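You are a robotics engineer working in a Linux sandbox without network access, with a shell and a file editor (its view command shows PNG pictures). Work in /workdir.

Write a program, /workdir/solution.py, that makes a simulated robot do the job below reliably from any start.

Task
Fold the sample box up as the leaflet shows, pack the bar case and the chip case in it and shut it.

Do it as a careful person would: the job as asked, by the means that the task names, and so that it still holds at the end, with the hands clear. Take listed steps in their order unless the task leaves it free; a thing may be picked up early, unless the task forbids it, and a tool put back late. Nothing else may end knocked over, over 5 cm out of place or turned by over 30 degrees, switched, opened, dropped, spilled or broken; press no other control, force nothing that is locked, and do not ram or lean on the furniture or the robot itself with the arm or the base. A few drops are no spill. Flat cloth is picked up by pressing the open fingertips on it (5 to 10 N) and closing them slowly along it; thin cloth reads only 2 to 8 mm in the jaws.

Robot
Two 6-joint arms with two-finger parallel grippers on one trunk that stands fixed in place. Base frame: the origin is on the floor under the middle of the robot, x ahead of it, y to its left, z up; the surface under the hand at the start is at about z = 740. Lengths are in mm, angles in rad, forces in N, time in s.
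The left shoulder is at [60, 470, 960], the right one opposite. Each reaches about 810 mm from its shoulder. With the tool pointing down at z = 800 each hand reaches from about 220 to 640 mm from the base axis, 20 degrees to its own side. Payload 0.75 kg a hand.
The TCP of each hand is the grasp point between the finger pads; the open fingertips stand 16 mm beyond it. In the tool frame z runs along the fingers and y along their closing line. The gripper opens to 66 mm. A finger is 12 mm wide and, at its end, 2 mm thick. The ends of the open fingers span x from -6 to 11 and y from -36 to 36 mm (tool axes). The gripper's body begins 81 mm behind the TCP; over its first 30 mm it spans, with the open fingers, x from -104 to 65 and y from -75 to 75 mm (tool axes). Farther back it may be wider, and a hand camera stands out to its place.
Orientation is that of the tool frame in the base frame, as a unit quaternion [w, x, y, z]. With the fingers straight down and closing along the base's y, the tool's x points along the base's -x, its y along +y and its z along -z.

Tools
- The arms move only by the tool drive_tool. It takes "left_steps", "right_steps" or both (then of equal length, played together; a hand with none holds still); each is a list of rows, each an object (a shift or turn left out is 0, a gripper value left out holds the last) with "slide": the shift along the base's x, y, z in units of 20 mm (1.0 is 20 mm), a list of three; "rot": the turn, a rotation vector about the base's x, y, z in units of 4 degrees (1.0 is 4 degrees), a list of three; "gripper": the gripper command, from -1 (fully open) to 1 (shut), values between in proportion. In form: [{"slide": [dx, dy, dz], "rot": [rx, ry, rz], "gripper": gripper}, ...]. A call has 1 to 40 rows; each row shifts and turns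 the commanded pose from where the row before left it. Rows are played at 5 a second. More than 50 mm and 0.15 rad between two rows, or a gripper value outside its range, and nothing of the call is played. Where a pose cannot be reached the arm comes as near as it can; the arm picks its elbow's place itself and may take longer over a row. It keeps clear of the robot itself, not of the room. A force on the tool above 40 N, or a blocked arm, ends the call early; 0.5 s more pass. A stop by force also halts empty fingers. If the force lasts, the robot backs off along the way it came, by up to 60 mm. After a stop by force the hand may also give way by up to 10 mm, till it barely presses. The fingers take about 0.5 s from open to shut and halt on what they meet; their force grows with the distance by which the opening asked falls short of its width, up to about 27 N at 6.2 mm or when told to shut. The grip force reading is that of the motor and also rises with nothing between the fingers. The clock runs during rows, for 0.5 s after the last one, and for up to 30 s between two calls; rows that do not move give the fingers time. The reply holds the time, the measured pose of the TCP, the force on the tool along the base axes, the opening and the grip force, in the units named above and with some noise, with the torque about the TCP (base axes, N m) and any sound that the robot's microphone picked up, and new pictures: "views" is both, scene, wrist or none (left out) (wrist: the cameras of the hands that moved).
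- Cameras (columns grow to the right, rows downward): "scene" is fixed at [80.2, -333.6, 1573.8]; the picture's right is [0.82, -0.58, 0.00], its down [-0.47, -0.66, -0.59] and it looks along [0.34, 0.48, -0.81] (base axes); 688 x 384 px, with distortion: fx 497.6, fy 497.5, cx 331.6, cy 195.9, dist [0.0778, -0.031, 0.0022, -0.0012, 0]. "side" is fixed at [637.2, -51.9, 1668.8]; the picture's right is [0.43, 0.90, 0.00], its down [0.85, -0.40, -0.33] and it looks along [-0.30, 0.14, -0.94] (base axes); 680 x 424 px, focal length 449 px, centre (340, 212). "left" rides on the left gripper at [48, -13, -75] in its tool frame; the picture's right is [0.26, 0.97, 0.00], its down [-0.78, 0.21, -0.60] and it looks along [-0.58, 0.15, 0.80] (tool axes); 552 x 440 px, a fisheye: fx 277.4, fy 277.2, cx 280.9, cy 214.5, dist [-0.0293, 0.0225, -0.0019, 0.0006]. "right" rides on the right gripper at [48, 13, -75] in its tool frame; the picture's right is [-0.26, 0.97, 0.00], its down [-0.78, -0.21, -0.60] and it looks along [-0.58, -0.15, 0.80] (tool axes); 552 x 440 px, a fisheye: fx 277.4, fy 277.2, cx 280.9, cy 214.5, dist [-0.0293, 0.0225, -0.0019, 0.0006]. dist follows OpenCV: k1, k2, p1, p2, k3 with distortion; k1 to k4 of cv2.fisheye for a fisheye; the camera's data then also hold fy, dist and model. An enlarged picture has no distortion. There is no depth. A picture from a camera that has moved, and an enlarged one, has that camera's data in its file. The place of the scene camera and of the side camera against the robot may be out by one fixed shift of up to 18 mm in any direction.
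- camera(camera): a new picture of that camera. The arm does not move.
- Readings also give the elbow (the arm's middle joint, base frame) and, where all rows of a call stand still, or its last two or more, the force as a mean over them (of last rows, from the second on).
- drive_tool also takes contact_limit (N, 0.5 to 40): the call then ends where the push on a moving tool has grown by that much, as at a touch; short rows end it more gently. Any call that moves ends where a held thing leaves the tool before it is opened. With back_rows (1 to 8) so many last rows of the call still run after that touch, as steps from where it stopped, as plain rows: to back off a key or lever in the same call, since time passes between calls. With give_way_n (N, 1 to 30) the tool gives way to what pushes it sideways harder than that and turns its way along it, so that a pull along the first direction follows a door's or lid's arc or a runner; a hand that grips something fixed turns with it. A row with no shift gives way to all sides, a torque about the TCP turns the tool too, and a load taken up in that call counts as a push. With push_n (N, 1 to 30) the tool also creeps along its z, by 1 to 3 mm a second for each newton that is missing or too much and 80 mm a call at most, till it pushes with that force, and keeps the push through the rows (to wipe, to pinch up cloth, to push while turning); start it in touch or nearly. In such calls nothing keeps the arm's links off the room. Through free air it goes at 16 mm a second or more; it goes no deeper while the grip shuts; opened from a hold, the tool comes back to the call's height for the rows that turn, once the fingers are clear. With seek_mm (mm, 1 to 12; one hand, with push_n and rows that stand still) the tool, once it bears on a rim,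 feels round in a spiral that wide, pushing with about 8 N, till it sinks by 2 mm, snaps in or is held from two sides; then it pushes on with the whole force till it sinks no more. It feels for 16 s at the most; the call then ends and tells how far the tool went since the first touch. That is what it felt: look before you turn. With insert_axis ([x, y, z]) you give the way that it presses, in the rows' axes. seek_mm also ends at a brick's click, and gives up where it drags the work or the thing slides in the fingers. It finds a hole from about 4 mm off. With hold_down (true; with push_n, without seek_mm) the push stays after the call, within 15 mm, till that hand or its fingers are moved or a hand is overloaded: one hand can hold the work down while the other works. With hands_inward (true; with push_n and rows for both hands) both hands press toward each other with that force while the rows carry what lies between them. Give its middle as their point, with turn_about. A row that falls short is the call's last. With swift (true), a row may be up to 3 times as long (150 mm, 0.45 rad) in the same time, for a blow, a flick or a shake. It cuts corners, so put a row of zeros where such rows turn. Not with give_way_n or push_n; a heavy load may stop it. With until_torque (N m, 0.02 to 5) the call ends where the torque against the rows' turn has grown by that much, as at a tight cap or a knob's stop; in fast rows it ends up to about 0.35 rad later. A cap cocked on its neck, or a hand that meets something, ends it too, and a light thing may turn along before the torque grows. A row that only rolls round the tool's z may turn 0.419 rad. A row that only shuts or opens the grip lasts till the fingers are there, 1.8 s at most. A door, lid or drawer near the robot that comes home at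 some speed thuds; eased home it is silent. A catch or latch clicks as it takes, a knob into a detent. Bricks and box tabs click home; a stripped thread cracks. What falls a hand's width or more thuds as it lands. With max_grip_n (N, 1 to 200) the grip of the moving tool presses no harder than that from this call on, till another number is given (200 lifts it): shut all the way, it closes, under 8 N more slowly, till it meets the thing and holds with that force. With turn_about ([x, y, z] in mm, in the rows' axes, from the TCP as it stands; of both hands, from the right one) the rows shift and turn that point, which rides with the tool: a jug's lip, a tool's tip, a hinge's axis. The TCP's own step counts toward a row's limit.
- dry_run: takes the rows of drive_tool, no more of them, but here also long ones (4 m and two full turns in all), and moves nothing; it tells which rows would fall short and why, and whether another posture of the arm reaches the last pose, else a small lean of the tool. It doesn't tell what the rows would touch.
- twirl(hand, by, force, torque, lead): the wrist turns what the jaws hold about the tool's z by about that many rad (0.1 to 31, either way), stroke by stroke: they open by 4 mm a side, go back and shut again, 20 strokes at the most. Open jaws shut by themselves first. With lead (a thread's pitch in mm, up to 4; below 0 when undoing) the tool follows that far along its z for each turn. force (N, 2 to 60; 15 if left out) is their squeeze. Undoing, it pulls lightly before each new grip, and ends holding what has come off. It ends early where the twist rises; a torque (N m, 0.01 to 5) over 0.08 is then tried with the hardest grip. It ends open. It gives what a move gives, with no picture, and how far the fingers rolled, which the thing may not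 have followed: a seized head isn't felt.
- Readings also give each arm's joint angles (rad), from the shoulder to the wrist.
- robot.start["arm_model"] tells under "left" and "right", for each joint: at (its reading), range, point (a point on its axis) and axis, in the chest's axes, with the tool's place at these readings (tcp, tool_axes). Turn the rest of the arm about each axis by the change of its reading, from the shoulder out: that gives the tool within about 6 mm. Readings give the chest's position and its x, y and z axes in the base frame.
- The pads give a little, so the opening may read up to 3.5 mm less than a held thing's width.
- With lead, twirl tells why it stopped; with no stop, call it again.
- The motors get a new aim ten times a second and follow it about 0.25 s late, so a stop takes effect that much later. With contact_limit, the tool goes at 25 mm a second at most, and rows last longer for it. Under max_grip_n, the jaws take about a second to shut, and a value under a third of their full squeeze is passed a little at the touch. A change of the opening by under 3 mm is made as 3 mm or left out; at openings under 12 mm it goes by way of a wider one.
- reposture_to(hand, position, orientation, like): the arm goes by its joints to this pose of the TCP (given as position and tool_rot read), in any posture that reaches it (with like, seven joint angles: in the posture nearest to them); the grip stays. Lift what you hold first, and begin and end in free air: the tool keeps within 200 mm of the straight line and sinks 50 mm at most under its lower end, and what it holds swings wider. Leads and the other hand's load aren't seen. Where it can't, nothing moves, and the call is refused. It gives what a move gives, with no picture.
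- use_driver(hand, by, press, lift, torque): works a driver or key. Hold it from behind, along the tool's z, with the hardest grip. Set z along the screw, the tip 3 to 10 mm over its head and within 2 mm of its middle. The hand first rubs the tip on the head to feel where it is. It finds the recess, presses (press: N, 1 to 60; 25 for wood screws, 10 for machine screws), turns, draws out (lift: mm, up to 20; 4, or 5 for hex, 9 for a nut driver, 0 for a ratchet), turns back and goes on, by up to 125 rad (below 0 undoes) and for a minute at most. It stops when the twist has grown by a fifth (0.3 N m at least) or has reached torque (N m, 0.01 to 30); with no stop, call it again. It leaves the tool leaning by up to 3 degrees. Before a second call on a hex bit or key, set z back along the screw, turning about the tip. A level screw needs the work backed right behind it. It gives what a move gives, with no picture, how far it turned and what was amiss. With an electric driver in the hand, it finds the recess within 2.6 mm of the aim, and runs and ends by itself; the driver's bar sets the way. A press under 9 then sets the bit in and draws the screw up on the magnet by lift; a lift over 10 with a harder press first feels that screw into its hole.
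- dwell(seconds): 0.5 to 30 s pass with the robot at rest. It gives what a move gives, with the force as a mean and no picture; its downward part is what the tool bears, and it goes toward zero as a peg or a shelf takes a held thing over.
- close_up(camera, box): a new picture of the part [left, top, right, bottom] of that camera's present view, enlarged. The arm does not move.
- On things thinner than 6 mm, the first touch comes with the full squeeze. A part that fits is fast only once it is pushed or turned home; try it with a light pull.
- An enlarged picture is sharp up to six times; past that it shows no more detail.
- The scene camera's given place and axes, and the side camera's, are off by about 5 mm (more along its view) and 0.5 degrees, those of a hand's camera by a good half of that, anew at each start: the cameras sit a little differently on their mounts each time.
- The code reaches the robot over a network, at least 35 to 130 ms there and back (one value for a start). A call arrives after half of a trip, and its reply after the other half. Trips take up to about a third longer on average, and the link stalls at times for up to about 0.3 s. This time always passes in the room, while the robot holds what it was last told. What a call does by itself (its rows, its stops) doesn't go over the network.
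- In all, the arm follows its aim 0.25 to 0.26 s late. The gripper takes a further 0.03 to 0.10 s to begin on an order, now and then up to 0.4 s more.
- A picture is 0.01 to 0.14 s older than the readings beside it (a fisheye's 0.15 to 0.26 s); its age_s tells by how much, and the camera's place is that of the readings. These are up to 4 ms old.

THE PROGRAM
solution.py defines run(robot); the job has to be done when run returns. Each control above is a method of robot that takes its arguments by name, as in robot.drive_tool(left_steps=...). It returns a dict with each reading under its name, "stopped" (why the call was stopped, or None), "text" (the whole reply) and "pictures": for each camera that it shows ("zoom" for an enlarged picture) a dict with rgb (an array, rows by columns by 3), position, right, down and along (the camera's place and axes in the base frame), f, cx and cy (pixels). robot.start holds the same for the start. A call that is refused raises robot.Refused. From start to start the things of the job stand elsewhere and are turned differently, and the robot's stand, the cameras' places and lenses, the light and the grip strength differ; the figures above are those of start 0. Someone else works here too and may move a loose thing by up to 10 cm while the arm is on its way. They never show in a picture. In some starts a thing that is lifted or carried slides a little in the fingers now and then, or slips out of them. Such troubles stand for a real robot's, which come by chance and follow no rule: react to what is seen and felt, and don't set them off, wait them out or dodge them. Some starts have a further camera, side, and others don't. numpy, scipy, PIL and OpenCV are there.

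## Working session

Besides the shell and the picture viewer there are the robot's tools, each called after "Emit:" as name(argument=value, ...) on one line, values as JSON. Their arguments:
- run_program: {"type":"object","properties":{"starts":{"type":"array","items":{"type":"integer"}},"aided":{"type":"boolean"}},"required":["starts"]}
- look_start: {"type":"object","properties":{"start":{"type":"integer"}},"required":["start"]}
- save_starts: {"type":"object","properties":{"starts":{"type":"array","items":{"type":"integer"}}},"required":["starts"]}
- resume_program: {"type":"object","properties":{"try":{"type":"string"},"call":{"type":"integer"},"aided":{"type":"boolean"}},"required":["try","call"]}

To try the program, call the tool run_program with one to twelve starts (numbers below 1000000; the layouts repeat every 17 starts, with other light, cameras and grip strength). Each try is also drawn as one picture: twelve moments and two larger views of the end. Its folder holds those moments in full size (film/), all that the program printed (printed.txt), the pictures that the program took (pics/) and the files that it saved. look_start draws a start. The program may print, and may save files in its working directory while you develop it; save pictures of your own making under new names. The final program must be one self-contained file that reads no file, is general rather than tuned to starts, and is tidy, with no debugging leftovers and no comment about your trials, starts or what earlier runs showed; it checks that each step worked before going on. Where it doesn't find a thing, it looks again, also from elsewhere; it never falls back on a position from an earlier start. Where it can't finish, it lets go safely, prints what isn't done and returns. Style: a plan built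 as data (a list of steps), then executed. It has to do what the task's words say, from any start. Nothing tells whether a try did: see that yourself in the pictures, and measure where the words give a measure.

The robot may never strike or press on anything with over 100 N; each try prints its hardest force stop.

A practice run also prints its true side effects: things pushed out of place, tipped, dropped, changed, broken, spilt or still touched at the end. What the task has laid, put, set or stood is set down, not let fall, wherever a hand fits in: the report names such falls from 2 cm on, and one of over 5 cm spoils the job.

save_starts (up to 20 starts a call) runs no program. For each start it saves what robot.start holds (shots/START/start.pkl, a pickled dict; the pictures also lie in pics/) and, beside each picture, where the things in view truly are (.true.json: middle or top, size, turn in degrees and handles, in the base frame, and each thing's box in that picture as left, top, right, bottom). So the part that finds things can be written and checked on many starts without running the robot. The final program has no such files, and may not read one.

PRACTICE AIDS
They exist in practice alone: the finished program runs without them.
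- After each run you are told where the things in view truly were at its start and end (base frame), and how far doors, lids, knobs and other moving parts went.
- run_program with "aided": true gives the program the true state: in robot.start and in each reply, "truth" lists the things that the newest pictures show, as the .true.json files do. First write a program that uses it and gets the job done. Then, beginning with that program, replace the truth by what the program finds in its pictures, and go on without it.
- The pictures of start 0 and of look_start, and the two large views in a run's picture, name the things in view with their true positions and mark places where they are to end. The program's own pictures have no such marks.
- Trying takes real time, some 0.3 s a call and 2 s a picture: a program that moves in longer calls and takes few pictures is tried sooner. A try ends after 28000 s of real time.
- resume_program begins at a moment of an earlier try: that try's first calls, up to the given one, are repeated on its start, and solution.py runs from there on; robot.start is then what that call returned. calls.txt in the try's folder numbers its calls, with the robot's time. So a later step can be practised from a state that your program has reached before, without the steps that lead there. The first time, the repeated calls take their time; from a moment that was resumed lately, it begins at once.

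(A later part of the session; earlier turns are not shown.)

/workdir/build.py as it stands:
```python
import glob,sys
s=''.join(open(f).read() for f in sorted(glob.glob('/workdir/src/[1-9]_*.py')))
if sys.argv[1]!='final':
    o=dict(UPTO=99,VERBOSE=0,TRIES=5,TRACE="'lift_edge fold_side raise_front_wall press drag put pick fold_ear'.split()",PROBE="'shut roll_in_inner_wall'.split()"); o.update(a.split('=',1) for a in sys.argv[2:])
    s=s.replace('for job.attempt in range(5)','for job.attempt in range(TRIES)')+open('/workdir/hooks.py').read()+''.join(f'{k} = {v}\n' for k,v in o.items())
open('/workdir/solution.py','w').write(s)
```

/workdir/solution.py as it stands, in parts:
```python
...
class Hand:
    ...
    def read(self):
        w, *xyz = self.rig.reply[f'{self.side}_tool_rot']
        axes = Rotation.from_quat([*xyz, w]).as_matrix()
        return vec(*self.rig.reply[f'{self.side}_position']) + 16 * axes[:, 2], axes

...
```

Emit:
run_program(starts=[321,338,317,318,319,322,324,327], aided=true)

```text
start 321: the program ran to its end; ended at 984 s after 534 calls; force stops 0; side effects: none; picture: runs/085_start321/film.png
truly, at the start (base frame, mm): sample box middle [482.0, 217.0, 741.0], turned 162.0 degrees; bar case middle [377.0, -118.0, 748.0], turned 175.0 degrees; sample box inside top [482.0, 215.0, 743.0], turned 162.0 degrees; chip case middle [505.0, -125.0, 748.0], turned -88.0 degrees; sample box right back ear middle [361.0, 170.0, 741.0], turned to 0.0 degrees (shut 90.0, open 0.0); sample box right side middle [387.0, 249.0, 741.0], turned to -0.0 degrees (shut 90.0, open 0.0); sample box lid flap middle [406.0, -13.0, 741.0], turned to -0.0 degrees (shut 90.0, open 0.0); sample box back wall middle [455.0, 136.0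, 741.0], turned to -0.0 degrees (shut 90.0, open 0.0); sample box right lid wing middle [346.0, 84.0, 741.0], turned to 0.0 degrees (shut 90.0, open 0.0); sample box right front ear middle [413.0, 327.0, 741.0], turned to -0.0 degrees (shut 90.0, open 0.0); sample box lid middle [430.0, 59.0, 741.0], turned to -0.0 degrees (shut 90.0, open 0.0); sample box front wall middle [509.0, 298.0, 741.0], turned to -0.0 degrees (shut 90.0, open 0.0); sample box wall top middle [520.0, 329.0, 741.0], turned to -0.0 degrees (shut 90.0, open 0.0); sample box left back ear middle [551.0, 107.0, 741.0], turned to 0.0 degrees (shut 90.0, open 0.0); sample box left side middle [578.0, 185.0, 741.0], turned to -0.0 degrees (shut 90.0, open 0.0); sample box left lid wing middle [511.0, 29.0, 741.0], turned to 0.0 degrees (shut 90.0, open 0.0)
truly, at the end (base frame, mm): sample box middle [365.0, -5.0, 741.0], turned 177.0 degrees; bar case middle [360.0, -10.0, 751.0], turned 176.0 degrees; sample box inside top [365.0, -7.0, 743.0], turned 177.0 degrees; chip case middle [365.0, -6.0, 767.0], turned -4.0 degrees; sample box wall top middle [368.0, 48.0, 799.0], turned to 94.9 degrees (shut 90.0, open 0.0); sample box back wall middle [362.0, -63.0, 771.0], turned to 88.0 degrees (shut 90.0, open 0.0); sample box right back ear middle [320.0, -56.0, 771.0], turned to 89.7 degrees (shut 90.0, open 0.0); sample box left back ear middle [404.0, -61.0, 771.0], turned to 89.5 degrees (shut 90.0, open 0.0); sample box front wall middle [368.0, 52.0, 771.0], turned to 89.5 degrees (shut 90.0, open 0.0); sample box inner wall middle [368.0, 44.0, 770.0], turned to 84.4 degrees (shut 90.0, open 0.0); sample box lid flap middle [368.0, 40.0, 770.0], turned to 84.8 degrees (shut 90.0, open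 0.0); sample box lid middle [365.0, -12.0, 797.0], turned to 95.0 degrees (shut 90.0, open 0.0); sample box right lid wing middle [298.0, -7.0, 776.0], turned to 89.9 degrees (shut 90.0, open 0.0); sample box left lid wing middle [430.0, -14.0, 777.0], turned to 94.4 degrees (shut 90.0, open 0.0); sample box right side middle [294.0, -1.0, 771.0], turned to 89.8 degrees (shut 90.0, open 0.0); sample box left side middle [437.0, -9.0, 771.0], turned to 89.8 degrees (shut 90.0, open 0.0)
truly, parts that move: sample box right back ear turns from 90 (shut) to 0 (open) degrees: 0 at the start, -29.6 to 153.2 on the way, 89.7 at the end; sample box right side turns from 90 (shut) to 0 (open) degrees: -0 at the start, -0 to 149.1 on the way, 89.8 at the end; sample box lid flap turns from 90 (shut) to 0 (open) degrees: -0 at the start, -8.9 to 116.4 on the way, 84.8 at the end; sample box back wall turns from 90 (shut) to 0 (open) degrees: -0 at the start, -0.6 to 90.5 on the way, 88 at the end; sample box right lid wing turns from 90 (shut) to 0 (open) degrees: 0 at the start, 0 to 158.3 on the way, 89.9 at the end; sample box right front ear turns from 90 (shut) to 0 (open) degrees: -0 at the start, -29.2 to 153.1 on the way, 89.6 at the end; sample box lid turns from 90 (shut) to 0 (open) degrees: -0 at the start, -0.1 to 95 on the way, 95 at the end; sample box front wall turns from 90 (shut) to 0 (open) degrees: -0 at the start, -4.2 to 90.5 on the way, 89.5 at the end

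start 338: the program ran to its end; ended at 966 s after 536 calls; force stops 0; side effects: none; picture: runs/085_start338/film.png
truly, at the start (base frame, mm): sample box middle [482.0, 217.0, 741.0], turned 162.0 degrees; bar case middle [377.0, -119.0, 748.0], turned 175.0 degrees; sample box inside top [482.0, 215.0, 743.0], turned 162.0 degrees; chip case middle [505.0, -125.0, 748.0], turned -88.0 degrees; sample box front wall middle [509.0, 298.0, 741.0], turned to -0.0 degrees (shut 90.0, open 0.0); sample box right front ear middle [413.0, 327.0, 741.0], turned to -0.0 degrees (shut 90.0, open 0.0); sample box wall top middle [520.0, 329.0, 741.0], turned to -0.0 degrees (shut 90.0, open 0.0); sample box right side middle [387.0, 249.0, 741.0], turned to -0.0 degrees (shut 90.0, open 0.0); sample box inner wall middle [530.0, 359.0, 741.0], turned to -0.0 degrees (shut 90.0, open 0.0); sample box lid flap middle [406.0, -13.0, 741.0], turned to -0.0 degrees (shut 90.0, open 0.0); sample box left front ear middle [604.0, 263.0, 741.0], turned to -0.0 degrees (shut 90.0, open 0.0); sample box back wall middle [455.0, 135.0, 741.0], turned to -0.0 degrees (shut 90.0, open 0.0); sample box right back ear middle [361.0, 170.0, 741.0], turned to 0.0 degrees (shut 90.0, open 0.0); sample box left side middle [578.0, 185.0, 741.0], turned to -0.0 degrees (shut 90.0, open 0.0); sample box lid middle [430.0, 59.0, 741.0], turned to -0.0 degrees (shut 90.0, open 0.0); sample box right lid wing middle [346.0, 84.0, 741.0], turned to 0.0 degrees (shut 90.0, open 0.0)
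truly, at the end (base frame, mm): sample box middle [363.0, 2.0, 741.0], turned 180.0 degrees; bar case middle [359.0, 0.0, 751.0], turned -179.0 degrees; sample box inside top [363.0, 0.0, 743.0], turned 180.0 degrees; chip case middle [360.0, -4.0, 767.0], turned 0.0 degrees; sample box wall top middle [363.0, 55.0, 799.0], turned to 93.9 degrees (shut 90.0, open 0.0); sample box front wall middle [363.0, 59.0, 771.0], turned to 89.5 degrees (shut 90.0, open 0.0); sample box back wall middle [363.0, -56.0, 771.0], turned to 88.0 degrees (shut 90.0, open 0.0); sample box right back ear middle [321.0, -52.0, 771.0], turned to 89.5 degrees (shut 90.0, open 0.0); sample box inner wall middle [363.0, 51.0, 770.0], turned to 85.4 degrees (shut 90.0, open 0.0); sample box lid flap middle [363.0, 47.0, 770.0], turned to 85.0 degrees (shut 90.0, open 0.0); sample box left back ear middle [405.0, -52.0, 771.0], turned to 89.5 degrees (shut 90.0, open 0.0); sample box lid middle [363.0, -5.0, 797.0], turned to 94.8 degrees (shut 90.0, open 0.0); sample box right lid wing middle [297.0, -4.0, 777.0], turned to 94.4 degrees (shut 90.0, open 0.0); sample box right side middle [291.0, 2.0, 771.0], turned to 89.8 degrees (shut 90.0, open 0.0); sample box left lid wing middle [429.0, -4.0, 777.0], turned to 94.0 degrees (shut 90.0, open 0.0); sample box left side middle [435.0, 2.0, 771.0], turned to 89.8 degrees (shut 90.0, open 0.0)
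truly, parts that move: sample box front wall turns from 90 (shut) to 0 (open) degrees: -0 at the start, -3.1 to 90.5 on the way, 89.5 at the end; sample box right front ear turns from 90 (shut) to 0 (open) degrees: -0 at the start, -27.8 to 152.2 on the way, 89.6 at the end; sample box wall top turns from 90 (shut) to 0 (open) degrees: -0 at the start, -0.4 to 96.6 on the way, 93.9 at the end; sample box right side turns from 90 (shut) to 0 (open) degrees: -0 at the start, -0 to 148.4 on the way, 89.8 at the end; sample box inner wall turns from 90 (shut) to 0 (open) degrees: -0 at the start, -0 to 103.8 on the way, 85.4 at the end; sample box lid flap turns from 90 (shut) to 0 (open) degrees: -0 at the start, -11 to 123.8 on the way, 85 at the end; sample box left front ear turns from 90 (shut) to 0 (open) degrees: -0 at the start, -14.2 to 154.2 on the way, 89.6 at the end; sample box back wall turns from 90 (shut) to 0 (open) degrees: -0 at the start, -0.8 to 90.5 on the way, 88 at the end

start 317: the program ran to its end; ended at 1020 s after 547 calls; force stops 0; side effects: none; picture: runs/085_start317/film.png
truly, at the start (base frame, mm): sample box middle [429.0, 132.0, 741.0], turned 14.0 degrees; bar case middle [560.0, -153.0, 748.0], turned 158.0 degrees; sample box inside top [429.0, 134.0, 743.0], turned 14.0 degrees; chip case middle [363.0, -133.0, 748.0], turned 108.0 degrees; sample box left side middle [331.0, 108.0, 741.0], turned to -0.0 degrees (shut 90.0, open 0.0); sample box left front ear middle [352.0, 28.0, 741.0], turned to -0.0 degrees (shut 90.0, open 0.0); sample box left back ear middle [312.0, 188.0, 741.0], turned to 0.0 degrees (shut 90.0, open 0.0); sample box inner wall middle [466.0, -13.0, 741.0], turned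 to -0.0 degrees (shut 90.0, open 0.0); sample box wall top middle [458.0, 18.0, 741.0], turned to -0.0 degrees (shut 90.0, open 0.0); sample box front wall middle [450.0, 49.0, 741.0], turned to -0.0 degrees (shut 90.0, open 0.0); sample box back wall middle [408.0, 216.0, 741.0], turned to -0.0 degrees (shut 90.0, open 0.0); sample box left lid wing middle [304.0, 275.0, 741.0], turned to 0.0 degrees (shut 90.0, open 0.0); sample box lid middle [389.0, 294.0, 741.0], turned to -0.0 degrees (shut 90.0, open 0.0); sample box right side middle [527.0, 157.0, 741.0], turned to -0.0 degrees (shut 90.0, open 0.0); sample box right front ear middle [547.0, 77.0, 741.0], turned to -0.0 degrees (shut 90.0, open 0.0); sample box right back ear middle [506.0, 237.0, 741.0], turned to 0.0 degrees (shut 90.0, open 0.0)
truly, at the end (base frame, mm): sample box wall top middle [365.0, -56.0, 799.0], turned to 94.6 degrees (shut 90.0, open 0.0); sample box front wall middle [365.0, -59.0, 771.0], turned to 89.5 degrees (shut 90.0, open 0.0); sample box inner wall middle [365.0, -52.0, 770.0], turned to 84.7 degrees (shut 90.0, open 0.0); sample box back wall middle [361.0, 55.0, 771.0], turned to 88.0 degrees (shut 90.0, open 0.0); sample box left back ear middle [319.0, 49.0, 771.0], turned to 89.5 degrees (shut 90.0, open 0.0); sample box lid middle [363.0, 4.0, 797.0], turned to 95.0 degrees (shut 90.0, open 0.0); sample box left side middle [292.0, -6.0, 771.0], turned to 89.8 degrees (shut 90.0, open 0.0); sample box left lid wing middle [298.0, 0.0, 777.0], turned to 95.3 degrees (shut 90.0, open 0.0); sample box right side middle [435.0, 0.0, 771.0], turned to 89.8 degrees (shut 90.0, open 0.0); leaflet middle [694.0, 182.0, 873.0], turned -96.0 degrees
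truly, parts that move: sample box left side turns from 90 (shut) to 0 (open) degrees: -0 at the start, -0 to 147.6 on the way, 89.8 at the end; sample box left front ear turns from 90 (shut) to 0 (open) degrees: -0 at the start, -25.9 to 153.4 on the way, 89.6 at the end; sample box left back ear turns from 90 (shut) to 0 (open) degrees: 0 at the start, -26.2 to 153.3 on the way, 89.5 at the end; sample box inner wall turns from 90 (shut) to 0 (open) degrees: -0 at the start, -0 to 103.6 on the way, 84.7 at the end; sample box wall top turns from 90 (shut) to 0 (open) degrees: -0 at the start, -0.7 to 97.2 on the way, 94.6 at the end; sample box front wall turns from 90 (shut) to 0 (open) degrees: -0 at the start, -2.6 to 90.5 on the way, 89.5 at the end; sample box back wall turns from 90 (shut) to 0 (open) degrees: -0 at the start, -0.8 to 90.5 on the way, 88 at the end; sample box left lid wing turns from 90 (shut) to 0 (open) degrees: 0 at the start, 0 to 160.7 on the way, 95.3 at the end

start 318: the program ran to its end; ended at 938 s after 518 calls; force stops 0; side effects: none; picture: runs/085_start318/film.png
truly, at the start (base frame, mm): sample box middle [479.0, 96.0, 741.0], turned 6.0 degrees; bar case middle [380.0, -255.0, 748.0], turned -8.0 degrees; sample box inside top [479.0, 97.0, 743.0], turned 6.0 degrees; chip case middle [323.0, -84.0, 748.0], turned 1.0 degrees; sample box left side middle [379.0, 85.0, 741.0], turned to -0.0 degrees (shut 90.0, open 0.0); sample box left back ear middle [370.0, 167.0, 741.0], turned to 0.0 degrees (shut 90.0, open 0.0); sample box left front ear middle [388.0, 3.0, 741.0], turned to -0.0 degrees (shut 90.0, open 0.0); sample box left lid wing middle [374.0, 254.0, 741.0], turned to 0.0 degrees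 (shut 90.0, open 0.0); sample box back wall middle [470.0, 181.0, 741.0], turned to -0.0 degrees (shut 90.0, open 0.0); sample box front wall middle [488.0, 10.0, 741.0], turned to -0.0 degrees (shut 90.0, open 0.0); sample box lid middle [461.0, 261.0, 741.0], turned to -0.0 degrees (shut 90.0, open 0.0); sample box wall top middle [492.0, -22.0, 741.0], turned to -0.0 degrees (shut 90.0, open 0.0); sample box inner wall middle [495.0, -54.0, 741.0], turned to -0.0 degrees (shut 90.0, open 0.0); sample box right side middle [579.0, 107.0, 741.0], turned to -0.0 degrees (shut 90.0, open 0.0); sample box right back ear middle [570.0, 189.0, 741.0], turned to 0.0 degrees (shut 90.0, open 0.0); sample box lid flap middle [452.0, 336.0, 741.0], turned to -0.0 degrees (shut 90.0, open 0.0)
truly, at the end (base frame, mm): sample box wall top middle [354.0, -70.0, 799.0], turned to 94.3 degrees (shut 90.0, open 0.0); sample box front wall middle [354.0, -74.0, 771.0], turned to 89.5 degrees (shut 90.0, open 0.0); sample box inner wall middle [354.0, -66.0, 770.0], turned to 85.0 degrees (shut 90.0, open 0.0); sample box lid flap middle [354.0, -62.0, 769.0], turned to 84.3 degrees (shut 90.0, open 0.0); sample box back wall middle [352.0, 41.0, 771.0], turned to 88.0 degrees (shut 90.0, open 0.0); sample box left back ear middle [310.0, 36.0, 771.0], turned to 89.5 degrees (shut 90.0, open 0.0); sample box lid middle [353.0, -10.0, 796.0], turned to 95.4 degrees (shut 90.0, open 0.0); sample box left side middle [281.0, -18.0, 771.0], turned to 89.9 degrees (shut 90.0, open 0.0); sample box left lid wing middle [287.0, -12.0, 776.0], turned to 94.6 degrees (shut 90.0, open 0.0); sample box right side middle [424.0, -15.0, 771.0], turned to 89.9 degrees (shut 90.0, open 0.0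)
truly, parts that move: sample box left side turns from 90 (shut) to 0 (open) degrees: -0 at the start, -0 to 147.1 on the way, 89.9 at the end; sample box left back ear turns from 90 (shut) to 0 (open) degrees: 0 at the start, -24.6 to 152.9 on the way, 89.5 at the end; sample box left front ear turns from 90 (shut) to 0 (open) degrees: -0 at the start, -24.3 to 152 on the way, 89.6 at the end; sample box left lid wing turns from 90 (shut) to 0 (open) degrees: 0 at the start, 0 to 160.7 on the way, 94.6 at the end; sample box back wall turns from 90 (shut) to 0 (open) degrees: -0 at the start, -1.1 to 90.4 on the way, 88 at the end; sample box front wall turns from 90 (shut) to 0 (open) degrees: -0 at the start, -4.1 to 90.5 on the way, 89.5 at the end; sample box lid turns from 90 (shut) to 0 (open) degrees: -0 at the start, -0.4 to 95.4 on the way, 95.4 at the end; sample box wall top turns from 90 (shut) to 0 (open) degrees: -0 at the start, -1 to 97.1 on the way, 94.3 at the end

start 319: the program ran to its end; ended at 936 s after 499 calls; force stops 1, the hardest at 40 N; side effects: none; picture: runs/085_start319/film.png
truly, at the start (base frame, mm): sample box middle [324.0, 120.0, 741.0], turned -2.0 degrees; bar case middle [367.0, -175.0, 748.0], turned -153.0 degrees; sample box inside top [324.0, 122.0, 743.0], turned -2.0 degrees; chip case middle [540.0, -120.0, 748.0], turned -175.0 degrees; sample box front wall middle [322.0, 34.0, 741.0], turned to -0.0 degrees (shut 90.0, open 0.0); sample box right side middle [425.0, 117.0, 741.0], turned to -0.0 degrees (shut 90.0, open 0.0); sample box back wall middle [327.0, 206.0, 741.0], turned to -0.0 degrees (shut 90.0, open 0.0); sample box wall top middle [321.0, 2.0, 741.0], turned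 to -0.0 degrees (shut 90.0, open 0.0); sample box right front ear middle [422.0, 34.0, 741.0], turned to -0.0 degrees (shut 90.0, open 0.0); sample box left side middle [224.0, 123.0, 741.0], turned to -0.0 degrees (shut 90.0, open 0.0); sample box right back ear middle [427.0, 200.0, 741.0], turned to 0.0 degrees (shut 90.0, open 0.0); sample box left front ear middle [221.0, 41.0, 741.0], turned to -0.0 degrees (shut 90.0, open 0.0); sample box inner wall middle [320.0, -30.0, 741.0], turned to -0.0 degrees (shut 90.0, open 0.0); sample box left back ear middle [227.0, 206.0, 741.0], turned to 0.0 degrees (shut 90.0, open 0.0); sample box lid middle [330.0, 286.0, 741.0], turned to -0.0 degrees (shut 90.0, open 0.0); sample box right lid wing middle [417.0, 286.0, 741.0], turned to 0.0 degrees (shut 90.0, open 0.0)
truly, at the end (base frame, mm): sample box middle [358.0, -7.0, 741.0], turned 0.0 degrees; sample box wall top middle [359.0, -60.0, 799.0], turned to 94.4 degrees (shut 90.0, open 0.0); sample box front wall middle [359.0, -64.0, 771.0], turned to 89.5 degrees (shut 90.0, open 0.0); sample box inner wall middle [359.0, -57.0, 770.0], turned to 84.8 degrees (shut 90.0, open 0.0); sample box lid flap middle [359.0, -52.0, 771.0], turned to 85.7 degrees (shut 90.0, open 0.0); sample box back wall middle [358.0, 51.0, 771.0], turned to 88.0 degrees (shut 90.0, open 0.0); sample box left back ear middle [316.0, 46.0, 771.0], turned to 89.8 degrees (shut 90.0, open 0.0); sample box lid middle [358.0, 0.0, 798.0], turned to 94.1 degrees (shut 90.0, open 0.0); sample box left lid wing middle [293.0, -2.0, 778.0], turned to 94.8 degrees (shut 90.0, open 0.0); sample box left side middle [287.0, -7.0, 771.0], turned to 89.8 degrees (shut 90.0, open 0.0); sample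 box right side middle [430.0, -6.0, 771.0], turned to 90.0 degrees (shut 90.0, open 0.0); leaflet middle [699.0, 185.0, 873.0], turned -84.0 degrees
truly, parts that move: sample box front wall turns from 90 (shut) to 0 (open) degrees: -0 at the start, -3.6 to 90.5 on the way, 89.5 at the end; sample box right side turns from 90 (shut) to 0 (open) degrees: -0 at the start, -0 to 144.6 on the way, 90 at the end; sample box back wall turns from 90 (shut) to 0 (open) degrees: -0 at the start, -0.5 to 90.5 on the way, 88 at the end; sample box wall top turns from 90 (shut) to 0 (open) degrees: -0 at the start, -0.7 to 97 on the way, 94.4 at the end; sample box right front ear turns from 90 (shut) to 0 (open) degrees: -0 at the start, -17.8 to 154 on the way, 89.6 at the end; sample box left side turns from 90 (shut) to 0 (open) degrees: -0 at the start, -0 to 149 on the way, 89.8 at the end; sample box right back ear turns from 90 (shut) to 0 (open) degrees: 0 at the start, -18 to 154.2 on the way, 90 at the end; sample box left front ear turns from 90 (shut) to 0 (open) degrees: -0 at the start, -29 to 152.9 on the way, 89.6 at the end
bring the blank between the hands: stopped in row 4 (left hand): the force on the tool passed its limit at 40

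start 322: the program ran to its end; ended at 1014 s after 553 calls; force stops 0; side effects: none; picture: runs/085_start322/film.png
truly, at the start (base frame, mm): sample box middle [523.0, 218.0, 741.0], turned -22.0 degrees; bar case middle [328.0, -10.0, 748.0], turned 92.0 degrees; sample box inside top [524.0, 220.0, 743.0], turned -22.0 degrees; chip case middle [596.0, -53.0, 748.0], turned 110.0 degrees; sample box left front ear middle [399.0, 179.0, 741.0], turned to -0.0 degrees (shut 90.0, open 0.0); sample box left side middle [430.0, 256.0, 741.0], turned to -0.0 degrees (shut 90.0, open 0.0); sample box left back ear middle [460.0, 332.0, 741.0], turned to 0.0 degrees (shut 90.0, open 0.0); sample box front wall middle [491.0, 139.0, 741.0], turned to -0.0 degrees (shut 90.0, open 0.0); sample box wall top middle [479.0, 108.0, 741.0], turned to -0.0 degrees (shut 90.0, open 0.0); sample box inner wall middle [467.0, 79.0, 741.0], turned to -0.0 degrees (shut 90.0, open 0.0); sample box back wall middle [555.0, 298.0, 741.0], turned to -0.0 degrees (shut 90.0, open 0.0); sample box left lid wing middle [505.0, 407.0, 741.0], turned to 0.0 degrees (shut 90.0, open 0.0); sample box lid middle [585.0, 373.0, 741.0], turned to -0.0 degrees (shut 90.0, open 0.0); sample box right front ear middle [586.0, 104.0, 741.0], turned to -0.0 degrees (shut 90.0, open 0.0); sample box right side middle [617.0, 181.0, 741.0], turned to -0.0 degrees (shut 90.0, open 0.0)
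truly, at the end (base frame, mm): sample box middle [361.0, -16.0, 741.0], turned 1.0 degrees; sample box wall top middle [362.0, -70.0, 799.0], turned to 94.3 degrees (shut 90.0, open 0.0); sample box front wall middle [362.0, -73.0, 771.0], turned to 89.5 degrees (shut 90.0, open 0.0); sample box inner wall middle [362.0, -66.0, 770.0], turned to 84.9 degrees (shut 90.0, open 0.0); sample box back wall middle [360.0, 41.0, 771.0], turned to 88.0 degrees (shut 90.0, open 0.0); sample box left back ear middle [318.0, 37.0, 771.0], turned to 89.5 degrees (shut 90.0, open 0.0); sample box lid middle [361.0, -9.0, 797.0], turned to 95.1 degrees (shut 90.0, open 0.0); sample box left side middle [289.0, -17.0, 771.0], turned to 89.8 degrees (shut 90.0, open 0.0); sample box left lid wing middle [296.0, -12.0, 777.0], turned to 96.3 degrees (shut 90.0, open 0.0); sample box right side middle [433.0, -15.0, 771.0], turned to 89.8 degrees (shut 90.0, open 0.0)
truly, parts that move: sample box left front ear turns from 90 (shut) to 0 (open) degrees: -0 at the start, -22.2 to 153.9 on the way, 89.6 at the end; sample box left side turns from 90 (shut) to 0 (open) degrees: -0 at the start, -0 to 146.3 on the way, 89.8 at the end; sample box left back ear turns from 90 (shut) to 0 (open) degrees: 0 at the start, -22.4 to 153.1 on the way, 89.5 at the end; sample box front wall turns from 90 (shut) to 0 (open) degrees: -0 at the start, -6.1 to 90.5 on the way, 89.5 at the end; sample box wall top turns from 90 (shut) to 0 (open) degrees: -0 at the start, -0.9 to 97.5 on the way, 94.3 at the end; sample box inner wall turns from 90 (shut) to 0 (open) degrees: -0 at the start, -0 to 104.7 on the way, 84.9 at the end; sample box back wall turns from 90 (shut) to 0 (open) degrees: -0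 at the start, -0.5 to 90.4 on the way, 88 at the end; sample box left lid wing turns from 90 (shut) to 0 (open) degrees: 0 at the start, 0 to 162.1 on the way, 96.3 at the end

start 324: the program ran to its end; ended at 953 s after 534 calls; force stops 0; side effects: none; picture: runs/085_start324/film.png
truly, at the start (base frame, mm): sample box middle [285.0, 24.0, 741.0], turned 10.0 degrees; bar case middle [325.0, -248.0, 748.0], turned -12.0 degrees; sample box inside top [285.0, 26.0, 743.0], turned 10.0 degrees; chip case middle [439.0, -207.0, 748.0], turned -74.0 degrees; sample box right side middle [384.0, 41.0, 741.0], turned to -0.0 degrees (shut 90.0, open 0.0); sample box right back ear middle [371.0, 122.0, 741.0], turned to 0.0 degrees (shut 90.0, open 0.0); sample box back wall middle [271.0, 109.0, 741.0], turned to -0.0 degrees (shut 90.0, open 0.0); sample box right front ear middle [398.0, -40.0, 741.0], turned to -0.0 degrees (shut 90.0, open 0.0); sample box front wall middle [299.0, -60.0, 741.0], turned to -0.0 degrees (shut 90.0, open 0.0); sample box right lid wing middle [343.0, 205.0, 741.0], turned to 0.0 degrees (shut 90.0, open 0.0); sample box lid middle [258.0, 188.0, 741.0], turned to -0.0 degrees (shut 90.0, open 0.0); sample box wall top middle [305.0, -92.0, 741.0], turned to -0.0 degrees (shut 90.0, open 0.0); sample box left side middle [186.0, 8.0, 741.0], turned to -0.0 degrees (shut 90.0, open 0.0); sample box left back ear middle [172.0, 89.0, 741.0], turned to 0.0 degrees (shut 90.0, open 0.0); sample box inner wall middle [310.0, -124.0, 741.0], turned to -0.0 degrees (shut 90.0, open 0.0); sample box left front ear middle [200.0, -74.0, 741.0], turned to -0.0 degrees (shut 90.0, open 0.0)
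truly, at the end (base frame, mm): sample box wall top middle [366.0, -64.0, 799.0], turned to 94.6 degrees (shut 90.0, open 0.0); sample box front wall middle [367.0, -67.0, 771.0], turned to 89.6 degrees (shut 90.0, open 0.0); sample box inner wall middle [366.0, -60.0, 770.0], turned to 84.7 degrees (shut 90.0, open 0.0); sample box back wall middle [357.0, 47.0, 771.0], turned to 88.0 degrees (shut 90.0, open 0.0); sample box left back ear middle [315.0, 39.0, 771.0], turned to 89.5 degrees (shut 90.0, open 0.0); sample box lid middle [361.0, -4.0, 797.0], turned to 94.6 degrees (shut 90.0, open 0.0); sample box left side middle [290.0, -17.0, 771.0], turned to 89.8 degrees (shut 90.0, open 0.0); sample box left lid wing middle [296.0, -11.0, 777.0], turned to 94.0 degrees (shut 90.0, open 0.0); sample box right side middle [433.0, -5.0, 771.0], turned to 89.8 degrees (shut 90.0, open 0.0)
truly, parts that move: sample box right side turns from 90 (shut) to 0 (open) degrees: -0 at the start, -0 to 143.8 on the way, 89.8 at the end; sample box right back ear turns from 90 (shut) to 0 (open) degrees: 0 at the start, -15.4 to 152.5 on the way, 89.5 at the end; sample box back wall turns from 90 (shut) to 0 (open) degrees: -0 at the start, -0.7 to 90.4 on the way, 88 at the end; sample box right front ear turns from 90 (shut) to 0 (open) degrees: -0 at the start, -15.1 to 152.3 on the way, 89.6 at the end; sample box front wall turns from 90 (shut) to 0 (open) degrees: -0 at the start, -6 to 90.5 on the way, 89.6 at the end; sample box right lid wing turns from 90 (shut) to 0 (open) degrees: 0 at the start, 0 to 157.8 on the way, 93.5 at the end; sample box lid turns from 90 (shut) to 0 (open) degrees: -0 at the start, -0.1 to 94.6 on the way, 94.6 at the end; sample box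 wall top turns from 90 (shut) to 0 (open) degrees: -0 at the start, -0.7 to 96.5 on the way, 94.6 at the end

start 327: the program ran to its end; ended at 1041 s after 567 calls; force stops 0; side effects: none; picture: runs/085_start327/film.png
truly, at the start (base frame, mm): sample box middle [351.0, 203.0, 741.0], turned 45.0 degrees; bar case middle [333.0, -92.0, 748.0], turned 66.0 degrees; sample box inside top [350.0, 204.0, 743.0], turned 45.0 degrees; chip case middle [450.0, -86.0, 748.0], turned 143.0 degrees; sample box left front ear middle [338.0, 73.0, 741.0], turned to -0.0 degrees (shut 90.0, open 0.0); sample box right side middle [423.0, 274.0, 741.0], turned to -0.0 degrees (shut 90.0, open 0.0); sample box right back ear middle [364.0, 332.0, 741.0], turned to 0.0 degrees (shut 90.0, open 0.0); sample box back wall middle [291.0, 263.0, 741.0], turned to -0.0 degrees (shut 90.0, open 0.0); sample box right front ear middle [481.0, 215.0, 741.0], turned to -0.0 degrees (shut 90.0, open 0.0); sample box front wall middle [412.0, 142.0, 741.0], turned to -0.0 degrees (shut 90.0, open 0.0); sample box right lid wing middle [294.0, 384.0, 741.0], turned to 0.0 degrees (shut 90.0, open 0.0); sample box lid middle [234.0, 320.0, 741.0], turned to -0.0 degrees (shut 90.0, open 0.0); sample box left side middle [280.0, 132.0, 741.0], turned to -0.0 degrees (shut 90.0, open 0.0); sample box left back ear middle [222.0, 190.0, 741.0], turned to 0.0 degrees (shut 90.0, open 0.0); sample box wall top middle [435.0, 119.0, 741.0], turned to -0.0 degrees (shut 90.0, open 0.0); sample box inner wall middle [457.0, 96.0, 741.0], turned to -0.0 degrees (shut 90.0, open 0.0)
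truly, at the end (base frame, mm): sample box wall top middle [366.0, -56.0, 799.0], turned to 94.8 degrees (shut 90.0, open 0.0); sample box front wall middle [366.0, -60.0, 771.0], turned to 89.5 degrees (shut 90.0, open 0.0); sample box inner wall middle [366.0, -52.0, 770.0], turned to 84.5 degrees (shut 90.0, open 0.0); sample box back wall middle [364.0, 55.0, 771.0], turned to 88.0 degrees (shut 90.0, open 0.0); sample box lid middle [365.0, 4.0, 797.0], turned to 94.9 degrees (shut 90.0, open 0.0); sample box left side middle [294.0, -4.0, 771.0], turned to 89.8 degrees (shut 90.0, open 0.0); sample box left lid wing middle [299.0, 1.0, 777.0], turned to 92.3 degrees (shut 90.0, open 0.0); sample box right side middle [437.0, -2.0, 771.0], turned to 89.8 degrees (shut 90.0, open 0.0); leaflet middle [699.0, 148.0, 873.0], turned -100.0 degrees
truly, parts that move: sample box left front ear turns from 90 (shut) to 0 (open) degrees: -0 at the start, -30.7 to 153.5 on the way, 89.6 at the end; sample box right side turns from 90 (shut) to 0 (open) degrees: -0 at the start, -0 to 144.6 on the way, 89.8 at the end; sample box right back ear turns from 90 (shut) to 0 (open) degrees: 0 at the start, -18 to 154.3 on the way, 89.9 at the end; sample box back wall turns from 90 (shut) to 0 (open) degrees: -0 at the start, -0.5 to 90.5 on the way, 88 at the end; sample box right front ear turns from 90 (shut) to 0 (open) degrees: -0 at the start, -17.8 to 153.2 on the way, 89.6 at the end; sample box front wall turns from 90 (shut) to 0 (open) degrees: -0 at the start, -2.1 to 90.5 on the way, 89.5 at the end; sample box right lid wing turns from 90 (shut) to 0 (open) degrees: 0 at the start, 0 to 157.8 on the way, 93.2 at the end; sample box lid turns from 90 (shut) to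 0 (open) degrees: -0 at the start, -0.1 to 94.9 on the way, 94.9 at the end
```

```bash
cd /workdir && python3 build.py final && wc -l solution.py && diff solution.py solution_082.py; python3 -c "import ast;ast.parse(open('solution.py').read())"
```

```text
1498 solution.py
174,179c174,178
< # tint weighs a colour so that the paint comes out above grey, by at least a share of its brightness;
< # in shade it takes more to be card, as the card's own light tinges the table there
< Paint = namedtuple('Paint', 'tint share share_in_shade hue spread labelled')
< BROWN = Paint(np.float32([1, 0, -1]), 0.24, 0.34, 31, 12, False)
< BLUE = Paint(np.float32([-1, 0, 1]), 0.32, 0.32, 218, 12, True)
< RED = Paint(np.float32([1, -1, 0]), 0.36, 0.36, 1, 11, True)
---
> # tint weighs a colour so that the paint comes out above grey, by at least a share of its brightness
> Paint = namedtuple('Paint', 'tint share hue spread labelled')
> BROWN = Paint(np.float32([1, 0, -1]), 0.24, 31, 12, False)
> BLUE = Paint(np.float32([-1, 0, 1]), 0.32, 218, 12, True)
> RED = Paint(np.float32([1, -1, 0]), 0.36, 1, 11, True)
335,336c334
<         share = np.interp(light / self.lit, (0.55, 0.75), (paint.share_in_shade, paint.share))
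<         own = (smooth @ paint.tint > share * light) & (cos(hue - paint.hue) > cos(paint.spread))
---
>         own = (smooth @ paint.tint > paint.share * light) & (cos(hue - paint.hue) > cos(paint.spread))
1403c1401
<         stages = [(143, 111, 37), (147, 111, 36), (151, 109, 34), (155, 102, 31), (159, 88, 27)]
---
>         stages = [(143, 111, 37), (147, 111, 36), (151, 109, 34), (155, 106, 30), (159, 102, 25)]
```

Emit:
run_program(starts=[400,401,402,403,404,405,406,407,408,409,410,411], aided=false)

```text
start 400: the program ran to its end; ended at 1001 s after 545 calls; force stops 0; side effects: none; picture: runs/086_start400/film.png
truly, at the start (base frame, mm): sample box middle [267.0, 46.0, 741.0], turned 36.0 degrees; bar case middle [317.0, -196.0, 748.0], turned -127.0 degrees; sample box inside top [266.0, 47.0, 743.0], turned 36.0 degrees; chip case middle [479.0, -71.0, 748.0], turned -40.0 degrees; sample box inner wall middle [355.0, -76.0, 741.0], turned to -0.0 degrees (shut 90.0, open 0.0); sample box right side middle [349.0, 104.0, 741.0], turned to -0.0 degrees (shut 90.0, open 0.0); sample box back wall middle [217.0, 115.0, 741.0], turned to -0.0 degrees (shut 90.0, open 0.0); sample box front wall middle [318.0, -24.0, 741.0], turned to -0.0 degrees (shut 90.0, open 0.0); sample box right back ear middle [301.0, 171.0, 741.0], turned to 0.0 degrees (shut 90.0, open 0.0); sample box wall top middle [336.0, -50.0, 741.0], turned to -0.0 degrees (shut 90.0, open 0.0); sample box right front ear middle [397.0, 37.0, 741.0], turned to -0.0 degrees (shut 90.0, open 0.0); sample box left side middle [186.0, -13.0, 741.0], turned to -0.0 degrees (shut 90.0, open 0.0); sample box left back ear middle [138.0, 54.0, 741.0], turned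 to 0.0 degrees (shut 90.0, open 0.0); sample box left front ear middle [234.0, -80.0, 741.0], turned to -0.0 degrees (shut 90.0, open 0.0); sample box lid middle [170.0, 181.0, 741.0], turned to -0.0 degrees (shut 90.0, open 0.0); sample box right lid wing middle [240.0, 234.0, 741.0], turned to 0.0 degrees (shut 90.0, open 0.0)
truly, at the end (base frame, mm): sample box middle [361.0, -1.0, 742.0], turned 0.0 degrees; bar case middle [359.0, 4.0, 751.0], turned 0.0 degrees; sample box inside top [361.0, 1.0, 743.0], turned 0.0 degrees; chip case middle [362.0, 6.0, 767.0], turned 0.0 degrees; sample box wall top middle [361.0, -54.0, 799.0], turned to 94.9 degrees (shut 90.0, open 0.0); leaflet middle [597.0, 258.0, 873.0], turned -78.0 degrees; sample box front wall middle [361.0, -57.0, 771.0], turned to 89.5 degrees (shut 90.0, open 0.0); sample box left front ear middle [319.0, -54.0, 771.0], turned to 89.6 degrees (shut 90.0, open 0.0); sample box back wall middle [360.0, 57.0, 771.0], turned to 88.0 degrees (shut 90.0, open 0.0); sample box inner wall middle [361.0, -50.0, 770.0], turned to 84.3 degrees (shut 90.0, open 0.0); sample box left back ear middle [318.0, 53.0, 771.0], turned to 89.5 degrees (shut 90.0, open 0.0); sample box right front ear middle [403.0, -54.0, 771.0], turned to 89.6 degrees (shut 90.0, open 0.0); sample box right back ear middle [402.0, 53.0, 771.0], turned to 89.5 degrees (shut 90.0, open 0.0); sample box lid middle [361.0, 6.0, 797.0], turned to 95.0 degrees (shut 90.0, open 0.0); sample box left lid wing middle [295.0, 4.0, 777.0], turned to 95.2 degrees (shut 90.0, open 0.0); sample box left side middle [289.0, -1.0, 771.0], turned to 89.8 degrees (shut 90.0, open 0.0)
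truly, parts that move: sample box inner wall turns from 90 (shut) to 0 (open) degrees: -0 at the start, -0 to 106.2 on the way, 84.3 at the end; sample box right side turns from 90 (shut) to 0 (open) degrees: -0 at the start, -0 to 143.6 on the way, 89.8 at the end; sample box back wall turns from 90 (shut) to 0 (open) degrees: -0 at the start, -0.6 to 90.4 on the way, 88 at the end; sample box front wall turns from 90 (shut) to 0 (open) degrees: -0 at the start, -2.8 to 90.5 on the way, 89.5 at the end; sample box right back ear turns from 90 (shut) to 0 (open) degrees: 0 at the start, -14.9 to 153.6 on the way, 89.5 at the end; sample box wall top turns from 90 (shut) to 0 (open) degrees: -0 at the start, -0.7 to 97.8 on the way, 94.9 at the end; sample box right front ear turns from 90 (shut) to 0 (open) degrees: -0 at the start, -14.8 to 153.4 on the way, 89.6 at the end; sample box left side turns from 90 (shut) to 0 (open) degrees: -0 at the start, -0 to 146.9 on the way, 89.8 at the end
The box is folded, packed and shut.

start 401: the program ran to its end; ended at 982 s after 527 calls; force stops 0; side effects: none; picture: runs/086_start401/film.png
truly, at the start (base frame, mm): sample box middle [464.0, 90.0, 741.0], turned -26.0 degrees; bar case middle [354.0, -173.0, 748.0], turned -145.0 degrees; sample box inside top [465.0, 92.0, 743.0], turned -26.0 degrees; chip case middle [600.0, -103.0, 748.0], turned -177.0 degrees; sample box left front ear middle [338.0, 60.0, 741.0], turned to -0.0 degrees (shut 90.0, open 0.0); sample box left side middle [374.0, 134.0, 741.0], turned to -0.0 degrees (shut 90.0, open 0.0); sample box front wall middle [427.0, 13.0, 741.0], turned to -0.0 degrees (shut 90.0, open 0.0); sample box left back ear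 middle [410.0, 209.0, 741.0], turned to 0.0 degrees (shut 90.0, open 0.0); sample box wall top middle [413.0, -16.0, 741.0], turned to -0.0 degrees (shut 90.0, open 0.0); sample box inner wall middle [399.0, -45.0, 741.0], turned to -0.0 degrees (shut 90.0, open 0.0); sample box back wall middle [502.0, 168.0, 741.0], turned to -0.0 degrees (shut 90.0, open 0.0); sample box left lid wing middle [460.0, 280.0, 741.0], turned to 0.0 degrees (shut 90.0, open 0.0); sample box right front ear middle [519.0, -28.0, 741.0], turned to -0.0 degrees (shut 90.0, open 0.0); sample box right side middle [555.0, 46.0, 741.0], turned to -0.0 degrees (shut 90.0, open 0.0); sample box lid middle [537.0, 240.0, 741.0], turned to -0.0 degrees (shut 90.0, open 0.0); sample box right back ear middle [591.0, 121.0, 741.0], turned to 0.0 degrees (shut 90.0, open 0.0)
truly, at the end (base frame, mm): sample box middle [373.0, -9.0, 741.0], turned 1.0 degrees; bar case middle [368.0, -5.0, 751.0], turned 2.0 degrees; sample box inside top [373.0, -8.0, 743.0], turned 1.0 degrees; chip case middle [374.0, -4.0, 767.0], turned 1.0 degrees; sample box wall top middle [373.0, -63.0, 799.0], turned to 94.1 degrees (shut 90.0, open 0.0); sample box front wall middle [373.0, -66.0, 771.0], turned to 89.5 degrees (shut 90.0, open 0.0); sample box inner wall middle [373.0, -59.0, 770.0], turned to 85.2 degrees (shut 90.0, open 0.0); sample box lid flap middle [373.0, -55.0, 772.0], turned to 86.2 degrees (shut 90.0, open 0.0); sample box back wall middle [372.0, 48.0, 771.0], turned to 88.0 degrees (shut 90.0, open 0.0); sample box left back ear middle [330.0, 43.0, 771.0], turned to 89.9 degrees (shut 90.0, open 0.0); sample box right back ear middle [414.0, 44.0, 771.0], turned to 89.9 degrees (shut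 90.0, open 0.0); sample box lid middle [372.0, -2.0, 798.0], turned to 93.7 degrees (shut 90.0, open 0.0); sample box left lid wing middle [307.0, -5.0, 778.0], turned to 95.1 degrees (shut 90.0, open 0.0); sample box left side middle [301.0, -10.0, 771.0], turned to 89.8 degrees (shut 90.0, open 0.0); sample box right lid wing middle [438.0, -4.0, 778.0], turned to 94.6 degrees (shut 90.0, open 0.0); sample box right side middle [444.0, -9.0, 771.0], turned to 89.8 degrees (shut 90.0, open 0.0)
truly, parts that move: sample box left front ear turns from 90 (shut) to 0 (open) degrees: -0 at the start, -25 to 153.5 on the way, 89.6 at the end; sample box left side turns from 90 (shut) to 0 (open) degrees: -0 at the start, -0 to 147.3 on the way, 89.8 at the end; sample box front wall turns from 90 (shut) to 0 (open) degrees: -0 at the start, -5.5 to 90.5 on the way, 89.5 at the end; sample box left back ear turns from 90 (shut) to 0 (open) degrees: 0 at the start, -25.2 to 153.7 on the way, 89.9 at the end; sample box wall top turns from 90 (shut) to 0 (open) degrees: -0 at the start, -0.8 to 97.1 on the way, 94.1 at the end; sample box inner wall turns from 90 (shut) to 0 (open) degrees: -0 at the start, -0 to 103.6 on the way, 85.2 at the end; sample box back wall turns from 90 (shut) to 0 (open) degrees: -0 at the start, -0.5 to 90.7 on the way, 88 at the end; sample box left lid wing turns from 90 (shut) to 0 (open) degrees: 0 at the start, 0 to 161.5 on the way, 95.1 at the end
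pack the chip case: the sample box is not as it was
The box is folded, packed and shut.

start 402: the program ran to its end; ended at 1015 s after 551 calls; force stops 1, the hardest at 40 N; side effects: none; picture: runs/086_start402/film.png
truly, at the start (base frame, mm): sample box middle [429.0, 132.0, 741.0], turned 14.0 degrees; bar case middle [560.0, -153.0, 748.0], turned 158.0 degrees; sample box inside top [429.0, 134.0, 743.0], turned 14.0 degrees; chip case middle [363.0, -133.0, 748.0], turned 108.0 degrees; sample box back wall middle [408.0, 216.0, 741.0], turned to -0.0 degrees (shut 90.0, open 0.0); sample box left side middle [331.0, 108.0, 741.0], turned to -0.0 degrees (shut 90.0, open 0.0); sample box left back ear middle [312.0, 188.0, 741.0], turned to 0.0 degrees (shut 90.0, open 0.0); sample box front wall middle [450.0, 49.0, 741.0], turned to -0.0 degrees (shut 90.0, open 0.0); sample box left front ear middle [352.0, 28.0, 741.0], turned to -0.0 degrees (shut 90.0, open 0.0); sample box right side middle [527.0, 157.0, 741.0], turned to -0.0 degrees (shut 90.0, open 0.0); sample box lid middle [389.0, 294.0, 741.0], turned to -0.0 degrees (shut 90.0, open 0.0); sample box right back ear middle [506.0, 237.0, 741.0], turned to 0.0 degrees (shut 90.0, open 0.0); sample box wall top middle [458.0, 18.0, 741.0], turned to -0.0 degrees (shut 90.0, open 0.0); sample box left lid wing middle [304.0, 275.0, 741.0], turned to 0.0 degrees (shut 90.0, open 0.0); sample box right front ear middle [547.0, 77.0, 741.0], turned to -0.0 degrees (shut 90.0, open 0.0); sample box inner wall middle [466.0, -13.0, 741.0], turned to -0.0 degrees (shut 90.0, open 0.0)
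truly, at the end (base frame, mm): sample box middle [362.0, -5.0, 741.0], turned 5.0 degrees; bar case middle [364.0, -1.0, 751.0], turned 6.0 degrees; sample box inside top [362.0, -4.0, 743.0], turned 5.0 degrees; chip case middle [361.0, -4.0, 767.0], turned -174.0 degrees; sample box wall top middle [367.0, -59.0, 799.0], turned to 94.7 degrees (shut 90.0, open 0.0); sample box left front ear middle [325.0, -62.0, 771.0], turned to 89.6 degrees (shut 90.0, open 0.0); sample box front wall middle [367.0, -62.0, 771.0], turned to 89.5 degrees (shut 90.0, open 0.0); sample box inner wall middle [367.0, -55.0, 770.0], turned to 84.6 degrees (shut 90.0, open 0.0); sample box back wall middle [357.0, 52.0, 771.0], turned to 88.0 degrees (shut 90.0, open 0.0); sample box lid flap middle [366.0, -50.0, 769.0], turned to 84.4 degrees (shut 90.0, open 0.0); sample box right front ear middle [409.0, -55.0, 771.0], turned to 89.6 degrees (shut 90.0, open 0.0); sample box left back ear middle [315.0, 44.0, 771.0], turned to 89.5 degrees (shut 90.0, open 0.0); sample box right back ear middle [399.0, 52.0, 771.0], turned to 89.5 degrees (shut 90.0, open 0.0); sample box lid middle [361.0, 2.0, 796.0], turned to 95.3 degrees (shut 90.0, open 0.0); sample box left side middle [291.0, -12.0, 771.0], turned to 89.9 degrees (shut 90.0, open 0.0); sample box left lid wing middle [297.0, -6.0, 776.0], turned to 95.4 degrees (shut 90.0, open 0.0)
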